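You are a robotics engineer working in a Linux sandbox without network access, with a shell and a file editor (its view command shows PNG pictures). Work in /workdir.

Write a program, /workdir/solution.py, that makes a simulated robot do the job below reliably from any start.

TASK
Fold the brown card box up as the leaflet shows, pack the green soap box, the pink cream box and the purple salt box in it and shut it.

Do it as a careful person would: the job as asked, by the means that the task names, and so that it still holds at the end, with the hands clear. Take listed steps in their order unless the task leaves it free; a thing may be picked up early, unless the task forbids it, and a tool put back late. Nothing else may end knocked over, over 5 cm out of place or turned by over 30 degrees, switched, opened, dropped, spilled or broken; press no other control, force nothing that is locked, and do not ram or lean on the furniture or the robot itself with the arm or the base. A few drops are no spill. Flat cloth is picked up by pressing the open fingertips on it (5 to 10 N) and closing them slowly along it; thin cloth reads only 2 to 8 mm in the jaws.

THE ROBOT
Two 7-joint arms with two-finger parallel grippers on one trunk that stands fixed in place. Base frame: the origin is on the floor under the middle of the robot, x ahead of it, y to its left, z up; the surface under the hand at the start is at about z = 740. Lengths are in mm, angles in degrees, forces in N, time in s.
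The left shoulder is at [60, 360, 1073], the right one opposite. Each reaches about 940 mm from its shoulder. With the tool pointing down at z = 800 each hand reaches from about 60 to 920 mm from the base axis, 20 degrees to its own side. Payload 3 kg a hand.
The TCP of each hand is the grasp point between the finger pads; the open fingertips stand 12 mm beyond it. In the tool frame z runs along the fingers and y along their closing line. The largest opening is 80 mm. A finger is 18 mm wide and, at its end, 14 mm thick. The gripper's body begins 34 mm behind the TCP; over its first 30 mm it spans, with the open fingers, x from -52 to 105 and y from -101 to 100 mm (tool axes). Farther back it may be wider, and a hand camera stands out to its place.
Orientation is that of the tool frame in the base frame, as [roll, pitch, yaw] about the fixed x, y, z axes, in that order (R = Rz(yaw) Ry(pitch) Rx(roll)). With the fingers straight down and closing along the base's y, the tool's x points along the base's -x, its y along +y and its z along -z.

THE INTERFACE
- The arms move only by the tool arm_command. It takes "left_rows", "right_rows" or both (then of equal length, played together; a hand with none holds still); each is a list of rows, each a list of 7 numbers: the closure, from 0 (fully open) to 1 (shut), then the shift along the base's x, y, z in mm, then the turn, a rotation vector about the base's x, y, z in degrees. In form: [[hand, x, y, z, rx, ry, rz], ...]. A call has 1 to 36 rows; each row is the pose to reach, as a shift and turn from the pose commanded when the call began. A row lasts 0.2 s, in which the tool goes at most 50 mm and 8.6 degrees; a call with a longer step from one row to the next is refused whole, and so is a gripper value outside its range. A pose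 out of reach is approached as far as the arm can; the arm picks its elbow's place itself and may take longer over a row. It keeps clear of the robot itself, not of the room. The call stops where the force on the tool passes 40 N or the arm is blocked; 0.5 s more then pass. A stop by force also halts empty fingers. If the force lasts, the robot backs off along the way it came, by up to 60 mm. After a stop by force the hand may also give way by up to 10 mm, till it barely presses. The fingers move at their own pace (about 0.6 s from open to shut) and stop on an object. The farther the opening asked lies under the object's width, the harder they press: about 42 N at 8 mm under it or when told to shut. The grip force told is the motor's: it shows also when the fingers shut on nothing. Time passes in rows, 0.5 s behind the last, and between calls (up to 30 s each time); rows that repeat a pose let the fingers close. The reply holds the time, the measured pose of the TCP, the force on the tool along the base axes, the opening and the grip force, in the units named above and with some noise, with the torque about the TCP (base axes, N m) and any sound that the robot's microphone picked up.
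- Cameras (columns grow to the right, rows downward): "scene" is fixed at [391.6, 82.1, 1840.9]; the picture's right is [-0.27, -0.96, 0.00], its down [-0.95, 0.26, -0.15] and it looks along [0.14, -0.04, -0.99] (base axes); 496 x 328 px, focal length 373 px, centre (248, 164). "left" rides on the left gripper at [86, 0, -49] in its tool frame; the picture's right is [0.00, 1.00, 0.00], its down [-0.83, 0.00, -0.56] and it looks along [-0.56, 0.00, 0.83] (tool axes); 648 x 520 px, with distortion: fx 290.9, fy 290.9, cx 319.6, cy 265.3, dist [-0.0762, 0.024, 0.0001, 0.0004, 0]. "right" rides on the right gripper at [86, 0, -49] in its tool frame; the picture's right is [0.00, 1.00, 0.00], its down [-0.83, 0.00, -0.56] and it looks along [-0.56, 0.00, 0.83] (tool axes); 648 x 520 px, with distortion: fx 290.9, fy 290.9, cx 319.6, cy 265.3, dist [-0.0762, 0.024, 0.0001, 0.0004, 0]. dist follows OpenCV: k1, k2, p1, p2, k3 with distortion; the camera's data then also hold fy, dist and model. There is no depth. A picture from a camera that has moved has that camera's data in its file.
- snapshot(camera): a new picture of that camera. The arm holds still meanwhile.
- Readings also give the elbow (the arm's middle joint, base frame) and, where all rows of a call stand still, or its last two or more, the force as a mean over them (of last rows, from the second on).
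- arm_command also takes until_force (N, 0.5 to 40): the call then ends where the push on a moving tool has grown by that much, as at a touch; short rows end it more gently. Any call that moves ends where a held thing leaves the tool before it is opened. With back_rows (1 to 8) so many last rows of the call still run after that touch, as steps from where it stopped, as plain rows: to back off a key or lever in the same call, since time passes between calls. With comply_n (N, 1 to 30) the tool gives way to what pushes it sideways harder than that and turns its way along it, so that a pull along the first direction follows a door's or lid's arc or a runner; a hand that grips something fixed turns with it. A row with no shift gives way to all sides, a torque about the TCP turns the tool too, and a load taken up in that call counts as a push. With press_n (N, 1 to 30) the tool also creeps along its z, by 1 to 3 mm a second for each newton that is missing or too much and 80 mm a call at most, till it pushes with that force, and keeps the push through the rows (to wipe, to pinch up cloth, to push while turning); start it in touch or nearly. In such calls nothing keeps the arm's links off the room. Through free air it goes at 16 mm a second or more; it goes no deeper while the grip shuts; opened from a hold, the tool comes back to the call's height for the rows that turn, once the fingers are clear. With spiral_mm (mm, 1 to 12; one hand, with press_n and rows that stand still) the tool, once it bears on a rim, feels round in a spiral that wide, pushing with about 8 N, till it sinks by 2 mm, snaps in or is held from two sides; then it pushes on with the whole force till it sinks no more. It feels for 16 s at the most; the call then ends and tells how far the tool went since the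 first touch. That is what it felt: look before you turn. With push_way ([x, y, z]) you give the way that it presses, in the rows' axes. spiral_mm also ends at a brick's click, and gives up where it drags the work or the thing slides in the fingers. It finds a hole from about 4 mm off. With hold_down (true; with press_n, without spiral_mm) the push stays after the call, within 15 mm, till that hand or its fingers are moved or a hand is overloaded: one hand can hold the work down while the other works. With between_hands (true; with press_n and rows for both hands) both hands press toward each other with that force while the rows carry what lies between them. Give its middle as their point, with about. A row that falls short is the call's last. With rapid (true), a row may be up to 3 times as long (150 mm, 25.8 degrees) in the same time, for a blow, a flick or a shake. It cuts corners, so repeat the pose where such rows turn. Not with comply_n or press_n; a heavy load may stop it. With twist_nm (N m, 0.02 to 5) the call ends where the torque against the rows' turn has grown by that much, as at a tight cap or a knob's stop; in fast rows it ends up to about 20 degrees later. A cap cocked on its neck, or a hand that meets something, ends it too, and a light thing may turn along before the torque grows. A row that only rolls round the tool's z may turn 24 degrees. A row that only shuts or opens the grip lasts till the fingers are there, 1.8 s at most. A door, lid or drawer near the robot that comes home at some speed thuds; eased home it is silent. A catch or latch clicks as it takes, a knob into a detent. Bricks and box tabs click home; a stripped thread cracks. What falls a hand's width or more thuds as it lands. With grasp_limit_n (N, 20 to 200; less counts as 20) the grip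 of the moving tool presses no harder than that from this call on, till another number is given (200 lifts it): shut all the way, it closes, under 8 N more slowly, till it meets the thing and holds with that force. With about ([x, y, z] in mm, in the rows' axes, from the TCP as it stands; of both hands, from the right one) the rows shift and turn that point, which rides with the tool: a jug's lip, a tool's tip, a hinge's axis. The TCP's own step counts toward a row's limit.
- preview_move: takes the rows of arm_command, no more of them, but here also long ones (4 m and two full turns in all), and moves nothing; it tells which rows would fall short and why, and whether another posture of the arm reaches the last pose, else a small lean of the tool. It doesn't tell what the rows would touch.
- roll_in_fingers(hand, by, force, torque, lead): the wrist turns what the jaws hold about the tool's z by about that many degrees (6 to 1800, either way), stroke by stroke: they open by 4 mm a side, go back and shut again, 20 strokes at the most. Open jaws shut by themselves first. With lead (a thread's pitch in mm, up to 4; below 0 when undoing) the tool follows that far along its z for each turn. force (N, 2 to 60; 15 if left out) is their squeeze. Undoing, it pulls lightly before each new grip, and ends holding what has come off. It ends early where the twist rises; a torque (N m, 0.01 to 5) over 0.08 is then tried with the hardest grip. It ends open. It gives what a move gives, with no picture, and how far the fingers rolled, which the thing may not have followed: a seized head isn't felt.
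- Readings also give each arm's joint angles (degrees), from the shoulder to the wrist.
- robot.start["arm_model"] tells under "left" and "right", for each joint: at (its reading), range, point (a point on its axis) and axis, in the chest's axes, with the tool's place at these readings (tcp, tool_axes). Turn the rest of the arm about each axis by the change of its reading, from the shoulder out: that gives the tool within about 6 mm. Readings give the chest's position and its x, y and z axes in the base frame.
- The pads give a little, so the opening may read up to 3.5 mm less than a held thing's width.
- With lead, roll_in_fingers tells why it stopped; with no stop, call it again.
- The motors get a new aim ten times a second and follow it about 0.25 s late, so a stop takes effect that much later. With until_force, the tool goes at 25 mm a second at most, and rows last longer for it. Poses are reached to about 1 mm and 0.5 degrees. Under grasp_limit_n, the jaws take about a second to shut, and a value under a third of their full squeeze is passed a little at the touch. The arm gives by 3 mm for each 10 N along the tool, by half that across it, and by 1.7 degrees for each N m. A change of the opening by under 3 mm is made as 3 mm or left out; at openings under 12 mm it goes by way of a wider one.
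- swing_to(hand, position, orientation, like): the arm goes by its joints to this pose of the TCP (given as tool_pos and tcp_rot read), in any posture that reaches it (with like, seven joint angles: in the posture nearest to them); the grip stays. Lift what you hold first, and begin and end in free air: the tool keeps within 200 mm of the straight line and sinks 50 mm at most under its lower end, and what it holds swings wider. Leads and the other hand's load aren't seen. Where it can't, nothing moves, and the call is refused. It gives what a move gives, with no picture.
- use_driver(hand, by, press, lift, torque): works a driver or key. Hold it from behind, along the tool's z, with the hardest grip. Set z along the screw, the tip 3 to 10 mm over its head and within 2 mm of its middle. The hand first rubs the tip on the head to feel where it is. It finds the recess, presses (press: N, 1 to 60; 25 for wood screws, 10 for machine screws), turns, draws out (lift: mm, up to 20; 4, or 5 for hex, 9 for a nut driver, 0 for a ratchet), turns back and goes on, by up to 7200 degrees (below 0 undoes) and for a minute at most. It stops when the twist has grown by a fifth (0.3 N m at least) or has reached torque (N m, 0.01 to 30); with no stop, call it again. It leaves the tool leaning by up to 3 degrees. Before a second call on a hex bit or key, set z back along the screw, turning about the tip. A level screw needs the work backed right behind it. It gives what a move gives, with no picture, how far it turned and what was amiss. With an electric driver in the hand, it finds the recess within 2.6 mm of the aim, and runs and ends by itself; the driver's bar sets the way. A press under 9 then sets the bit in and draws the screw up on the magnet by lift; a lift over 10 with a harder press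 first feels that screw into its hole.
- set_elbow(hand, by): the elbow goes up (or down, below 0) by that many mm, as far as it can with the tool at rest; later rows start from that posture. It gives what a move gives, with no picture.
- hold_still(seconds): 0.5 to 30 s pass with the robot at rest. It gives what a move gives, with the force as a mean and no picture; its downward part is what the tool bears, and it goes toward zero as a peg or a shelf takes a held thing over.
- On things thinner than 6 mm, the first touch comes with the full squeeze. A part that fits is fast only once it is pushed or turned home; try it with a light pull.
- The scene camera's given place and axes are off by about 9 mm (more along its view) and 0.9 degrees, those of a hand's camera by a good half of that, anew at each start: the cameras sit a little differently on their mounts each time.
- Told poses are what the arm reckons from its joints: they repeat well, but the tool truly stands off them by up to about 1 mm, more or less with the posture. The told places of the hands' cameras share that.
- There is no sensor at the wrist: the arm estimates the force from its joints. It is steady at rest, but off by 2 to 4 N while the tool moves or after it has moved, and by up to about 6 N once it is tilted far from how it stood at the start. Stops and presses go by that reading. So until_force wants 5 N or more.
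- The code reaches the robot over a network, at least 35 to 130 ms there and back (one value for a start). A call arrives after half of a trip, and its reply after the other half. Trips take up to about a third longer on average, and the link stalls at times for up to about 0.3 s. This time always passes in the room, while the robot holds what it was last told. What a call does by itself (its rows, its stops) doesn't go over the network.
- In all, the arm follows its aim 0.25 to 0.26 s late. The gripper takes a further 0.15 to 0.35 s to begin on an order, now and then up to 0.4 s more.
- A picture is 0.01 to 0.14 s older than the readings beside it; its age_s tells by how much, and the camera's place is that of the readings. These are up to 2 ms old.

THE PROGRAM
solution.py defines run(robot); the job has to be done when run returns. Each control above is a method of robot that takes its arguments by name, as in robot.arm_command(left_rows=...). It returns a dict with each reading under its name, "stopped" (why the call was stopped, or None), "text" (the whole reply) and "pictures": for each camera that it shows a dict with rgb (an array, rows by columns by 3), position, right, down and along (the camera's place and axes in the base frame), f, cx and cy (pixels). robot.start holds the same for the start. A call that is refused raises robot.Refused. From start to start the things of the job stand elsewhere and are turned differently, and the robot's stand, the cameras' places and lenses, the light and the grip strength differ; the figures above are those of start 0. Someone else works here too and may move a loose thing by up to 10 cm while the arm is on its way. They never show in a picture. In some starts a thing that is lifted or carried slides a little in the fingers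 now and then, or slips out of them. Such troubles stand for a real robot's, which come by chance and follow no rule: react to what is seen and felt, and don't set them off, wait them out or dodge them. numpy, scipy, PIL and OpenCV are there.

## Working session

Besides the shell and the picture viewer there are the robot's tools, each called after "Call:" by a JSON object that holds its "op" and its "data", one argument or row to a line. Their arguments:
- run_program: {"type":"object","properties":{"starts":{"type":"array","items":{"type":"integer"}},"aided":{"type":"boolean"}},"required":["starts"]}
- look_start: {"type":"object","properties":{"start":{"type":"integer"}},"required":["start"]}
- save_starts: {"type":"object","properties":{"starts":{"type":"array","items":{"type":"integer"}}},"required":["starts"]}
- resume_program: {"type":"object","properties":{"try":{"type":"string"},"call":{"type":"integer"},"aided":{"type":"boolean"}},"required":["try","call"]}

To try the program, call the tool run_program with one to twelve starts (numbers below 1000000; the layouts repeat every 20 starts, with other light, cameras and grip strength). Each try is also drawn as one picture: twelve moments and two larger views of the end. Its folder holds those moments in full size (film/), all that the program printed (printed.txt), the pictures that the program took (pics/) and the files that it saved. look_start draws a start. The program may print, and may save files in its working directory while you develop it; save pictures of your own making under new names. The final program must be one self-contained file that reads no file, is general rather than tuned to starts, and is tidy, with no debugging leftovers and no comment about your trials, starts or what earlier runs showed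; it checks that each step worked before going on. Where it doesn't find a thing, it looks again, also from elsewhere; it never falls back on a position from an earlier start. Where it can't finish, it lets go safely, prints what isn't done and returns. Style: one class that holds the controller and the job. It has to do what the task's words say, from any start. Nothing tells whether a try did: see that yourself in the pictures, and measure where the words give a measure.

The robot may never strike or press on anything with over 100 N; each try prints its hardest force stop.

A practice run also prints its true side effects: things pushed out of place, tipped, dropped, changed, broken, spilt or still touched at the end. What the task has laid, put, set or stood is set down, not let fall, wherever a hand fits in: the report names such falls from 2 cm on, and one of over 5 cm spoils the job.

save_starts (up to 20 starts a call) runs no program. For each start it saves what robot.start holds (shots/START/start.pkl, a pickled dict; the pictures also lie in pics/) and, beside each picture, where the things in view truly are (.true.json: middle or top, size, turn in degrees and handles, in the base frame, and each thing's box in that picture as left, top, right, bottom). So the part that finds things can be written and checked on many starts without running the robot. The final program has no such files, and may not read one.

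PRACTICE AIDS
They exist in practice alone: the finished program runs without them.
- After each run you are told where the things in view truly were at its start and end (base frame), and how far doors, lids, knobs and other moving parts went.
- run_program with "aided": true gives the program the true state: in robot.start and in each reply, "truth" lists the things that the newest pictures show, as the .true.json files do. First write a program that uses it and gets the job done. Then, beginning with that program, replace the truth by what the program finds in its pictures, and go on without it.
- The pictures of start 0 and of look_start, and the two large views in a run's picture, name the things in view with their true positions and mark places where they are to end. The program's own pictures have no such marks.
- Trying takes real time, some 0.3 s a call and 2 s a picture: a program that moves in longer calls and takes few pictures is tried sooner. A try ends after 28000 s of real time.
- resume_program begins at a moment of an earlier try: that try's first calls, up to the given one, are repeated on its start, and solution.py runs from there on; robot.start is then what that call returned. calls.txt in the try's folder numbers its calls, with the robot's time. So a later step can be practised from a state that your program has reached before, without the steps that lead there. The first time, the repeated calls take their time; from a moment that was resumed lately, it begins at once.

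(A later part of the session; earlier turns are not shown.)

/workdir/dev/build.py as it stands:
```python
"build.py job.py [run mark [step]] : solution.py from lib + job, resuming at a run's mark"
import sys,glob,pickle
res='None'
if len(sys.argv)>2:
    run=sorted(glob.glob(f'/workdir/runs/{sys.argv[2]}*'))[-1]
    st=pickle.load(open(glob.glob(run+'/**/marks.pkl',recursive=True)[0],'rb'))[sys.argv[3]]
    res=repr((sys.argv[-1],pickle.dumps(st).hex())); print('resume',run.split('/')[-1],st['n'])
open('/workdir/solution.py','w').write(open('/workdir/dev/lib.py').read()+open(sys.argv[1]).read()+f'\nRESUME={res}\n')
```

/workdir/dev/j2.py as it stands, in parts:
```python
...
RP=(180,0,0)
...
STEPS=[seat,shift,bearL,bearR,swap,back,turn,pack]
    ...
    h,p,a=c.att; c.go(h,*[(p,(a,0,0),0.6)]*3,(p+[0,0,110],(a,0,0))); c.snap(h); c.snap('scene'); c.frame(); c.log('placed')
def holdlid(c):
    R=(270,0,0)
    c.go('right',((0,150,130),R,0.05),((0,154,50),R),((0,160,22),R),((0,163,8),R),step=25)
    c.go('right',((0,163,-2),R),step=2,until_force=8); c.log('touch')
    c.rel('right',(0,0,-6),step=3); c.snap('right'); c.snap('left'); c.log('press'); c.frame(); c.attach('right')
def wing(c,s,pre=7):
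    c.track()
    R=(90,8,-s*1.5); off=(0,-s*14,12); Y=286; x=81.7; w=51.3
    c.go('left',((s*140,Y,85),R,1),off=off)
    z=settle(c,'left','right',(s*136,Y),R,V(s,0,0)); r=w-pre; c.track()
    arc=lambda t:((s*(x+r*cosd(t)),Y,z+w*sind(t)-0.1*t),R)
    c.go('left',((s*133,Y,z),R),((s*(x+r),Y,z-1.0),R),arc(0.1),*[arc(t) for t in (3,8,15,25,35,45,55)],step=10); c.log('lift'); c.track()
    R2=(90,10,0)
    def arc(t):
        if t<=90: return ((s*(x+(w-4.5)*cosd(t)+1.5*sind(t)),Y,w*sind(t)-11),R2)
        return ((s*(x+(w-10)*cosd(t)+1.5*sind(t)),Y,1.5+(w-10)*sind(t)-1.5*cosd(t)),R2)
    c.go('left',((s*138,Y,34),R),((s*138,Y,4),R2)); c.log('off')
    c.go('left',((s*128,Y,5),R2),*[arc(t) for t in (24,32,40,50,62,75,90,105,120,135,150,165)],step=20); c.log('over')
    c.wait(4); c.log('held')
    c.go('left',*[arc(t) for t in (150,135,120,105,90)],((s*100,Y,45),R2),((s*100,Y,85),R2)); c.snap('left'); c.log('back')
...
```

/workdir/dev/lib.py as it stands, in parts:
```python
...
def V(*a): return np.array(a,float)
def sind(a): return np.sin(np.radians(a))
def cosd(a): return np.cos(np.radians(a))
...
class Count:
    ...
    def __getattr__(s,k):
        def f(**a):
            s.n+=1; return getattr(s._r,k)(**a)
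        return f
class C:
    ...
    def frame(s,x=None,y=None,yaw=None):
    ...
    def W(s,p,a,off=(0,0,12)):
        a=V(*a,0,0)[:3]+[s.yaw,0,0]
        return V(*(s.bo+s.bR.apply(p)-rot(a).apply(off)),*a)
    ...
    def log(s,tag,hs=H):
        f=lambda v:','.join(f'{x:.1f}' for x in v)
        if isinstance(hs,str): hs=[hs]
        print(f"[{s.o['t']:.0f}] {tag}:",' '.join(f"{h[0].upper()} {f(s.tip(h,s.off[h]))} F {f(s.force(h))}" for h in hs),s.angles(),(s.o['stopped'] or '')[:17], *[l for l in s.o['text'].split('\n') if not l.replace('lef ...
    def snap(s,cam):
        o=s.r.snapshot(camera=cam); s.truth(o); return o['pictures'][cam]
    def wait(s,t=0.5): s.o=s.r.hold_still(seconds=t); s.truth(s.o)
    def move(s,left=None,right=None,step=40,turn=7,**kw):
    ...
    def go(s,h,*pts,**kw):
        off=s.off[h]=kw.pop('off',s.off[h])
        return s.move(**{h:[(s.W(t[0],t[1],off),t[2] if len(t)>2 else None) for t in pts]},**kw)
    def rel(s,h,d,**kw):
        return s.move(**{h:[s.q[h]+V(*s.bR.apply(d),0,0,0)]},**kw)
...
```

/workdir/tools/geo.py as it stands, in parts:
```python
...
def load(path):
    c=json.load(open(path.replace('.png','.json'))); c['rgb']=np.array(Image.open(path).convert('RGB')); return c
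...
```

```bash
cd /workdir; cat > /tmp/t.py <<'E'
import pickle,numpy as np
s=pickle.load(open('shots/8/start.pkl','rb'))
for h in ('left','right'):
    m=s['arm_model'][h]
    print(h,{k:v for k,v in m.items() if k!='joints'} if isinstance(m,dict) else '')
    for j in (m['joints'] if isinstance(m,dict) and 'joints' in m else m): print('  ',j)
m=pickle.load(open('runs/041_start8/marks.pkl','rb'))
for k,v in m.items(): print(k,[v['o'][h+x] for h in('left','right') for x in ('_joint angles','_elbow','_tool_pos')])
E
python3 /tmp/t.py
```

```text
left {'at': [16.83, -1.54, 4.76, 130.51, 0.14, 50.9, 21.57], 'range': [[-164.0, 164.0], [-99.0, 99.0], [-164.0, 164.0], [6.0, 174.0], [-164.0, 164.0], [-33.0, 179.0], [-209.0, 119.0]], 'point': [[60.0, 360.0, 0.0], [60.0, 360.0, 0.0], [51.9, 362.5, 315.9], [128.6, 332.1, 318.1], [454.6, 203.6, 140.7], [454.6, 203.6, 140.7], [536.6, 171.3, 33.9]], 'axis': [[0.0, 0.0, -1.0], [0.2895, 0.9572, 0.0], [0.0256, -0.0078, -0.9996], [0.3679, 0.9299, 0.0022], [-0.7234, 0.2847, 0.629], [0.3665, 0.9304, 0.0003], [-0.002, 0.0005, 1.0]], 'slides': [False, False, False, False, False, False, False], 'tcp': [536.9, 171.2, -66.1], 'tool_axes': [[-1.0, -0.0012, -0.002], [-0.0012, 1.0, -0.0005], [0.002, -0.0005, -1.0]]}
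   at
   range
   point
   axis
   slides
   tcp
   tool_axes
right {'at': [10.39, -3.76, 4.9, 134.1, 0.41, 49.71, 14.97], 'range': [[-164.0, 164.0], [-99.0, 99.0], [-164.0, 164.0], [6.0, 174.0], [-164.0, 164.0], [-33.0, 179.0], [-209.0, 119.0]], 'point': [[60.0, -360.0, 0.0], [60.0, -360.0, 0.0], [39.6, -363.7, 315.3], [119.0, -342.0, 320.7], [453.1, -251.8, 135.0], [453.1, -251.8, 135.0], [538.0, -229.0, 27.9]], 'axis': [[0.0, 0.0, 1.0], [-0.1804, 0.9836, 0.0], [-0.0645, -0.0118, 0.9978], [-0.2636, 0.9646, -0.0056], [0.7361, 0.1974, -0.6474], [-0.2591, 0.9658, -0.0002], [-0.0009, -0.0004, -1.0]], 'slides': [False, False, False, False, False, False, False], 'tcp': [537.9, -229.1, -72.1], 'tool_axes': [[-1.0, -0.0009, 0.0009], [-0.0009, 1.0, -0.0004], [-0.0009, -0.0004, -1.0]]}
   at
   range
   point
   axis
   slides
   tcp
   tool_axes
place [[30.3, -34.0, 6.4, 171.6, 5.6, 42.9, -3.6], [-38.2, 406.8, 1381.0], [302.1, 186.9, 944.6], [19.6, 37.6, 28.3, 100.2, -22.9, 47.9, 3.1], [282.9, -239.0, 1279.1], [532.4, 105.6, 871.1]]
holdlid [[22.7, -17.5, -27.1, 155.9, -12.3, 40.1, -83.9], [50.9, 404.1, 1396.0], [450.3, 380.2, 949.5], [-8.2, 11.8, 23.9, 136.5, -8.6, 33.0, 22.6], [202.1, -346.9, 1367.0], [544.1, -218.2, 882.1]]
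wingL [[22.6, -17.5, -27.1, 155.9, -12.3, 40.1, -83.9], [50.9, 404.1, 1396.0], [449.9, 380.2, 949.7], [10.4, 47.8, 29.1, 105.5, -37.5, 36.8, -27.2], [331.0, -268.8, 1232.1], [546.0, 33.5, 755.0]]
wingR [[35.3, 7.9, -5.4, 152.4, 33.4, 17.6, -92.7], [167.0, 293.9, 1375.1], [435.3, 160.8, 836.5], [10.6, 48.0, 29.0, 105.1, -37.2, 36.7, -26.9], [331.0, -269.0, 1231.0], [548.3, 34.6, 755.1]]
```

```bash
cd /workdir; python3 - <<'E'
s=open('dev/lib.py').read()
s=s.replace("s.n+=1; return getattr(s._r,k)(**a)","""s.n+=1; o=getattr(s._r,k)(**a)
            if 'left_joint angles' in o: open('joints.txt','a').write(json.dumps([s.n,o['t'],o['left_joint angles'],o['right_joint angles']])+'\\n')
            return o""")
open('dev/lib.py','w').write(s)
s=open('dev/j2.py').read()
s=s.replace("R=(90,8,-s*1.5)","R=(90,21,-s*1.5)").replace("R2=(90,10,0)","R2=(90,21,0)").replace("off=(0,-s*14,12); Y=286","off=(0,-s*14,11.5); Y=288")
s=s.replace("""def holdlid(c):
    R=(270,0,0)""","""def holdlid(c):
    R=(270,4,0)""")
s+='''
def lidpt(bw,ld,u,w=0):
    f=bw+ld
    return V(91.5+58.2*cosd(bw)+u*cosd(f)-w*sind(f),1.5+58.2*sind(bw)+u*sind(f)+w*cosd(f))
'''
open('dev/j2.py','w').write(s)
E
python3 dev/build.py dev/j2.py 041 wingR
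```

```text
resume 041_start8 160
```

Call:
{"op": "resume_program", "data": {
  "try": "041_start8",
  "call": 160,
  "aided": true
}}

```text
start 8: the program ran to its end; ended at 334 s after 25 calls; force stops 0; side effects: none; picture: runs/042_start8/film.png
truly, at the start (base frame, mm): brown card box middle [519.0, 142.0, 741.0], turned 1.0 degrees; green soap box middle [564.0, -214.0, 751.0], turned -152.0 degrees; brown card box inside top [519.0, 144.0, 743.0], turned 1.0 degrees; pink cream box middle [545.0, -302.0, 751.0], turned -11.0 degrees; purple salt box middle [765.0, -258.0, 751.0], turned -108.0 degrees; brown card box back wall middle [517.0, 263.0, 741.0], turned to -0.0 degrees (shut 90.0, open 0.0); brown card box right side middle [635.0, 144.0, 741.0], turned to -0.0 degrees (shut 90.0, open 0.0); brown card box right back ear middle [632.0, 262.0, 741.0], turned to 0.0 degrees (shut 90.0, open 0.0); brown card box left side middle [403.0, 140.0, 741.0], turned to -0.0 degrees (shut 90.0, open 0.0); brown card box front wall middle [521.0, 22.0, 741.0], turned to -0.0 degrees (shut 90.0, open 0.0); brown card box left back ear middle [401.0, 258.0, 741.0], turned to 0.0 degrees (shut 90.0, open 0.0); brown card box right front ear middle [636.0, 27.0, 741.0], turned to -0.0 degrees (shut 90.0, open 0.0); brown card box inner wall middle [522.0, -43.0, 741.0], turned to -0.0 degrees (shut 90.0, open 0.0); brown card box wall top middle [521.0, -11.0, 741.0], turned to -0.0 degrees (shut 90.0, open 0.0); brown card box left front ear middle [405.0, 23.0, 741.0], turned to -0.0 degrees (shut 90.0, open 0.0); brown card box lid middle [515.0, 379.0, 741.0], turned to 0.0 degrees (shut 90.0, open 0.0)
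truly, at the end (base frame, mm): brown card box middle [549.0, -126.0, 741.0], turned 0.0 degrees; green soap box middle [517.0, -101.0, 754.0], turned -90.0 degrees; brown card box inside top [549.0, -124.0, 743.0], turned 0.0 degrees; pink cream box middle [549.0, -167.0, 754.0], turned 0.0 degrees; purple salt box middle [584.0, -101.0, 754.0], turned -90.0 degrees; brown card box lid flap middle [551.0, 210.0, 762.0], turned to 55.6 degrees (shut 90.0, open 0.0); brown card box right back ear middle [607.0, -38.0, 771.0], turned to 89.3 degrees (shut 90.0, open 0.0); brown card box left back ear middle [492.0, -40.0, 771.0], turned to 93.6 degrees (shut 90.0, open 0.0); brown card box back wall middle [550.0, -5.0, 742.0], turned to 0.1 degrees (shut 90.0, open 0.0); brown card box lid middle [550.0, 110.0, 742.0], turned to -0.2 degrees (shut 90.0, open 0.0); brown card box left lid wing middle [471.0, 114.0, 764.0], turned to 95.9 degrees (shut 90.0, open 0.0); brown card box right lid wing middle [630.0, 113.0, 764.0], turned to 96.9 degrees (shut 90.0, open 0.0); brown card box left side middle [463.0, -126.0, 771.0], turned to 89.2 degrees (shut 90.0, open 0.0); brown card box right side middle [636.0, -127.0, 771.0], turned to 89.1 degrees (shut 90.0, open 0.0); leaflet middle [909.0, 150.0, 873.0], turned -106.0 degrees
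truly, parts that move: brown card box back wall turns from 90 (shut) to 0 (open) degrees: -0 at the start, -0.1 to 29.7 on the way, 0.1 at the end; brown card box right side turns from 90 (shut) to 0 (open) degrees: -0 at the start, -0 to 89.1 on the way, 89.1 at the end; brown card box right back ear turns from 90 (shut) to 0 (open) degrees: 0 at the start, 0 to 89.3 on the way, 89.3 at the end; brown card box left side turns from 90 (shut) to 0 (open) degrees: -0 at the start, -0 to 89.2 on the way, 89.2 at the end; brown card box front wall turns from 90 (shut) to 0 (open) degrees: -0 at the start, -0 to 89.6 on the way, 89.5 at the end; brown card box left back ear turns from 90 (shut) to 0 (open) degrees: 0 at the start, 0 to 93.7 on the way, 93.6 at the end; brown card box right front ear turns from 90 (shut) to 0 (open) degrees: -0 at the start, -0 to -0 on the way, -0 at the end; brown card box inner wall turns from 90 (shut) to 0 (open) degrees: -0 at the start, -0 to 91.4 on the way, 91.3 at the end
--- wingR (call 161)
track [ 546.7 -128.7] -0.54 frame 545.6 -128.6 -0.97
[299] table: L 134.7,287.7,4.1 F -0.4,0.7,3.6  box=546,-129,741 y-1 t0 stopped in row 3 
[300] up: L 134.5,287.5,4.4 F 0.2,0.1,2.7 R 0.8,164.2,3.0 F -5.0,-3.9,19.8  box=546,-128,741 y-1 t0 
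track [ 547.4 -127.8] -0.54 frame 546.4 -128.4 -0.97
[302] lift: L 110.5,290.0,43.7 F 8.8,2.5,4.0 R -0.3,164.2,2.8 F -5.7,-2.8,19.2  RW=52 box=548,-127,741 y0 t0 
track [ 549.3 -126.9] 0.26 frame 548.4 -127.2 -0.13
[304] off: L 138.2,288.2,4.2 F 0.9,-0.0,2.6 R 0.1,163.3,2.8 F -6.0,-3.0,19.9  RW=22 
[307] over: L 43.4,287.7,15.6 F 4.3,1.4,4.2 R 0.1,163.6,2.8 F -5.7,-1.9,20.4  RW=167 box=549,-127,741 y0 t0 
[311] held: L 43.3,287.6,15.5 F 3.9,1.7,4.4 R 0.1,163.6,2.8 F -5.7,-1.6,20.2  
[313] back: L 99.9,287.4,84.8 F 0.4,0.1,1.5 R 0.4,163.7,2.8 F -4.4,-1.5,19.6  RW=97 
--- flap (call 171)
track [ 549.6 -126.5] 0.26 frame 548.8 -126.8 0.0
[320] table: L -0.2,373.9,0.7 F -0.0,-0.4,3.1  stopped in row 4 
[321] up: L -0.4,373.8,0.8 F 0.9,-0.5,1.7 R 1.3,164.1,3.0 F -3.2,-5.5,19.0  box=549,-126,741 y0 t0 
track [ 550.5 -125.7] 0.16 frame 549.4 -125.8 -0.13
[323] lift: L 0.3,352.6,38.3 F -3.3,14.3,14.0 R 0.4,162.8,3.0 F -1.9,-6.2,18.0  FL=50 
track [ 550.5 -126.2] 0.06 frame 549.4 -126.4 -0.26
[324] off: L -0.0,375.5,3.3 F 1.1,-1.3,1.5 R 0.1,163.4,3.0 F -3.2,-6.7,21.6  FL=21 
[327] over: L 0.1,316.1,37.9 F -0.1,3.6,-0.4 R 0.2,163.5,3.0 F -2.3,-5.5,20.6  FL=101 box=550,-126,741 y0 t0 
[329] held: L -0.1,315.0,37.5 F -0.5,3.3,0.0 R 0.2,163.5,3.0 F -2.4,-6.0,20.9  FL=103 
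[331] back: L 0.1,375.0,84.1 F 0.8,-1.0,2.2 R 0.2,163.6,3.0 F -1.4,-5.5,19.7  FL=56 
[334] free: L 0.3,375.1,84.1 F 0.8,-1.4,2.6 R -1.6,129.2,124.2 F 0.7,1.0,-0.9  box=549,-126,741 y0 t0 
--- end (call 185)
```

```bash
cd /workdir
cat >> dev/j2.py <<'E'
def flappt(bw,ld,fl,r):
    f=bw+ld+fl
    return lidpt(bw,ld,173.3)+r*V(cosd(f),sind(f))+1.5*V(sind(f),-cosd(f))
def onflap(c,bw,ld,fl,rho):
    f=bw+ld+fl
    if f<90: P,y=flappt(bw,ld,fl,48)-[0,8],40
    elif f<180-rho: P,y=flappt(bw,ld,fl,40),40
    else: P,y=flappt(bw,ld,fl,26),54
    return (c.W((0,*P),(180,0,rho),(0,y,12)),0)
def swing(c):
    c.frame()
    c.move(left=[V(430,430,950,120,0,0)])
    c.go('right',((0,250,130),(220,0,0),0),((0,364,100),RP),((0,364,33),RP),off=(0,40,12))
    for S in (((0,0,56,0),(0,0,66,0),(3,10,66,0)),((12,18,64,0),(25,28,62,0)),((38,38,61,0),(50,47,60,0)),((62,55,60,-10),(74,62,60,-20)),((84,67,62,-25),)):
        c.move(right=[onflap(c,*s) for s in S],step=12); c.snap('right'); c.log(f'swing {S[-1]}','right')
def tuckflap(c):
    c.snap('scene'); c.frame()
    R=(90,12,0)
    c.go('left',((0,190,130),R,0),((0,150,50),R),((0,115,48),R),off=(-9,0,12),step=30)
    c.go('left',((0,93.5,48),R),step=6); c.snap('left'); c.log('backed')
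    for S in (((88,68,80,-25),),((90,68,92,-25),(90,68,104,-25)),((90,73,103,-25),(90,78,100,-25))):
        c.move(right=[onflap(c,*s) for s in S],step=6); c.snap('right'); c.log(f'tuck {S[-1]}')
    c.rel('right',(0,-25,8),step=6); c.snap('right'); c.log('off')
def press(c):
    c.go('right',((0,-110,125),(180,0,-10),1),((0,-62,120),RP),((0,-62,100),RP),off=(0,0,12),step=25)
    c.go('right',((0,-66,56),RP),step=4,until_force=10); c.snap('right'); c.log('pressed')
    c.wait(3); c.rel('right',(0,0,80)); c.log('up')
    c.go('left',((0,130,55),(90,12,0)),((0,180,160),(90,12,0))); c.wait(5); c.snap('left'); c.snap('right'); c.snap('scene'); c.log('free')
STEPS+=[swing,tuckflap,press]
E
python3 dev/build.py dev/j2.py 042 end swing
```

```text
resume 042_start8 185
```

Call:
{"op": "resume_program", "data": {
  "try": "042_start8",
  "call": 185,
  "aided": true
}}

```text
start 8: the program ran to its end; ended at 385 s after 35 calls; force stops 0; side effects: none; picture: runs/043_start8/film.png
truly, at the start (base frame, mm): brown card box middle [519.0, 142.0, 741.0], turned 1.0 degrees; green soap box middle [564.0, -214.0, 751.0], turned -152.0 degrees; brown card box inside top [519.0, 144.0, 743.0], turned 1.0 degrees; pink cream box middle [545.0, -302.0, 751.0], turned -11.0 degrees; purple salt box middle [765.0, -258.0, 751.0], turned -108.0 degrees; brown card box back wall middle [517.0, 263.0, 741.0], turned to -0.0 degrees (shut 90.0, open 0.0); brown card box right side middle [635.0, 144.0, 741.0], turned to -0.0 degrees (shut 90.0, open 0.0); brown card box right back ear middle [632.0, 262.0, 741.0], turned to 0.0 degrees (shut 90.0, open 0.0); brown card box left side middle [403.0, 140.0, 741.0], turned to -0.0 degrees (shut 90.0,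 open 0.0); brown card box front wall middle [521.0, 22.0, 741.0], turned to -0.0 degrees (shut 90.0, open 0.0); brown card box left back ear middle [401.0, 258.0, 741.0], turned to 0.0 degrees (shut 90.0, open 0.0); brown card box right front ear middle [636.0, 27.0, 741.0], turned to -0.0 degrees (shut 90.0, open 0.0); brown card box inner wall middle [522.0, -43.0, 741.0], turned to -0.0 degrees (shut 90.0, open 0.0); brown card box wall top middle [521.0, -11.0, 741.0], turned to -0.0 degrees (shut 90.0, open 0.0); brown card box left front ear middle [405.0, 23.0, 741.0], turned to -0.0 degrees (shut 90.0, open 0.0); brown card box lid middle [515.0, 379.0, 741.0], turned to 0.0 degrees (shut 90.0, open 0.0)
truly, at the end (base frame, mm): brown card box middle [600.0, -214.0, 741.0], turned 7.0 degrees; green soap box middle [566.0, -190.0, 754.0], turned -81.0 degrees; brown card box inside top [599.0, -212.0, 743.0], turned 7.0 degrees; pink cream box middle [604.0, -253.0, 754.0], turned 7.0 degrees; purple salt box middle [636.0, -184.0, 754.0], turned -82.0 degrees; brown card box left lid wing middle [505.0, -96.0, 874.0], turned to 95.6 degrees (shut 90.0, open 0.0); brown card box left side middle [513.0, -224.0, 771.0], turned to 89.1 degrees (shut 90.0, open 0.0); brown card box lid middle [581.0, -64.0, 866.0], turned to 36.5 degrees (shut 90.0, open 0.0); brown card box left back ear middle [532.0, -133.0, 771.0], turned to 89.8 degrees (shut 90.0, open 0.0); brown card box lid flap middle [582.0, -69.0, 964.0], turned to 68.8 degrees (shut 90.0, open 0.0); brown card box wall top middle [611.0, -302.0, 800.0], turned to 87.9 degrees (shut 90.0, open 0.0); brown card box left front ear middle [553.0, -309.0, 771.0], turned to 89.6 degrees (shut 90.0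, open 0.0); brown card box back wall middle [586.0, -102.0, 761.0], turned to 42.7 degrees (shut 90.0, open 0.0); brown card box inner wall middle [610.0, -298.0, 771.0], turned to 91.4 degrees (shut 90.0, open 0.0); brown card box right lid wing middle [662.0, -76.0, 874.0], turned to 96.6 degrees (shut 90.0, open 0.0); brown card box front wall middle [611.0, -305.0, 771.0], turned to 89.5 degrees (shut 90.0, open 0.0)
truly, parts that move: brown card box back wall turns from 90 (shut) to 0 (open) degrees: -0 at the start, -0.1 to 90 on the way, 42.7 at the end; brown card box right side turns from 90 (shut) to 0 (open) degrees: -0 at the start, -0 to 89.1 on the way, 89.1 at the end; brown card box right back ear turns from 90 (shut) to 0 (open) degrees: 0 at the start, 0 to 89.6 on the way, 89.3 at the end; brown card box left side turns from 90 (shut) to 0 (open) degrees: -0 at the start, -0 to 89.2 on the way, 89.1 at the end; brown card box front wall turns from 90 (shut) to 0 (open) degrees: -0 at the start, -0 to 89.5 on the way, 89.5 at the end; brown card box left back ear turns from 90 (shut) to 0 (open) degrees: 0 at the start, 0 to 93.7 on the way, 89.8 at the end; brown card box right front ear turns from 90 (shut) to 0 (open) degrees: -0 at the start, -0 to -0 on the way, -0 at the end; brown card box inner wall turns from 90 (shut) to 0 (open) degrees: -0 at the start, -0 to 91.4 on the way, 91.4 at the end
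--- swing (call 186)
frame 549.4 -126.4 -0.26
[343] swing (3, 10, 66, 0): R 0.2,328.9,81.5 F 1.2,1.0,-0.3  BW=11 FL=67 box=549,-129,741 y0 t0 
[346] swing (25, 28, 62, 0): R 0.4,233.6,201.4 F -0.4,2.0,-0.2  BW=41 LID=4 FL=70 box=549,-133,741 y0 t0 
[350] swing (50, 47, 60, 0): R 0.4,72.0,234.8 F 0.2,0.6,1.8  BW=74 LID=11 FL=90 box=549,-135,741 y0 t0 
[354] swing (74, 62, 60, -20): R 0.3,-55.9,168.8 F 1.2,0.6,2.8  BW=90 LID=38 FL=103 
[355] swing (84, 67, 62, -25): R -0.0,-88.8,124.6 F 0.6,-0.2,0.6  BW=86 LID=61 FL=86 box=548,-134,741 y0 t0 
--- tuckflap (call 198)
frame 548.2 -133.6 -0.12
[361] backed: L 0.4,94.9,47.1 F 1.2,2.1,2.0 R 1.4,-82.0,124.8 F -0.3,-0.0,0.0  LBE=90 BW=88 LID=58 FL=88 box=549,-133,741 y0 t0 
[362] tuck (88, 68, 80, -25): L 0.8,93.5,47.3 F 0.9,0.9,2.1 R 0.4,-93.4,103.9 F 0.6,0.5,0.4  BW=90 LID=64 FL=84 box=548,-133,741 y0 t0 
[364] tuck (90, 68, 104, -25): L 0.9,94.0,47.2 F 0.9,1.9,1.8 R 0.7,-86.7,93.0 F 0.0,-1.2,1.4  LID=67 FL=100 
[366] tuck (90, 78, 100, -25): L 0.8,93.8,47.3 F 1.1,1.5,1.8 R 0.5,-93.1,64.2 F 1.2,-0.4,0.4  LID=77 FL=97 
[367] off: L 0.7,93.5,47.3 F 0.8,0.1,2.0 R 0.3,-117.7,71.7 F 1.0,0.8,1.1  LS=89 BW=88 LID=73 FL=68 box=548,-134,741 y0 t0 
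--- press (call 210)
[373] pressed: L 0.9,93.6,47.5 F 1.4,-0.1,2.4 R 0.3,-65.3,55.6 F -0.4,1.0,0.5  BW=53 LID=34 box=548,-201,741 y0 t0 
[378] up: L 0.7,93.5,46.9 F 1.5,-0.9,2.2 R 0.1,-66.5,135.2 F 0.2,0.6,0.3  BW=43 LID=37 FL=60 box=600,-214,741 y7 t0  the left forearm leant on something, up to 9 N
[384] free: L 0.5,180.1,159.5 F 1.0,-1.0,0.9 R 0.2,-65.4,134.9 F 0.7,0.6,1.2  FL=69 
--- end (call 220)
```

```bash
cd /workdir; ls; wc -l dev/*.py tools/*.py
```

```text
dev
pics
runs
shots
solution.py
start0
tools
view
    8 dev/build.py
   17 dev/e1.py
   13 dev/e2.py
   15 dev/e3.py
   16 dev/e4.py
    9 dev/e5.py
  113 dev/j1.py
  153 dev/j2.py
  120 dev/lib.py
   18 tools/arms.py
   82 tools/clear.py
   17 tools/geo.py
   21 tools/ik.py
   26 tools/layouts.py
   13 tools/rectall.py
   15 tools/sheet.py
   17 tools/survey.py
  673 total
```

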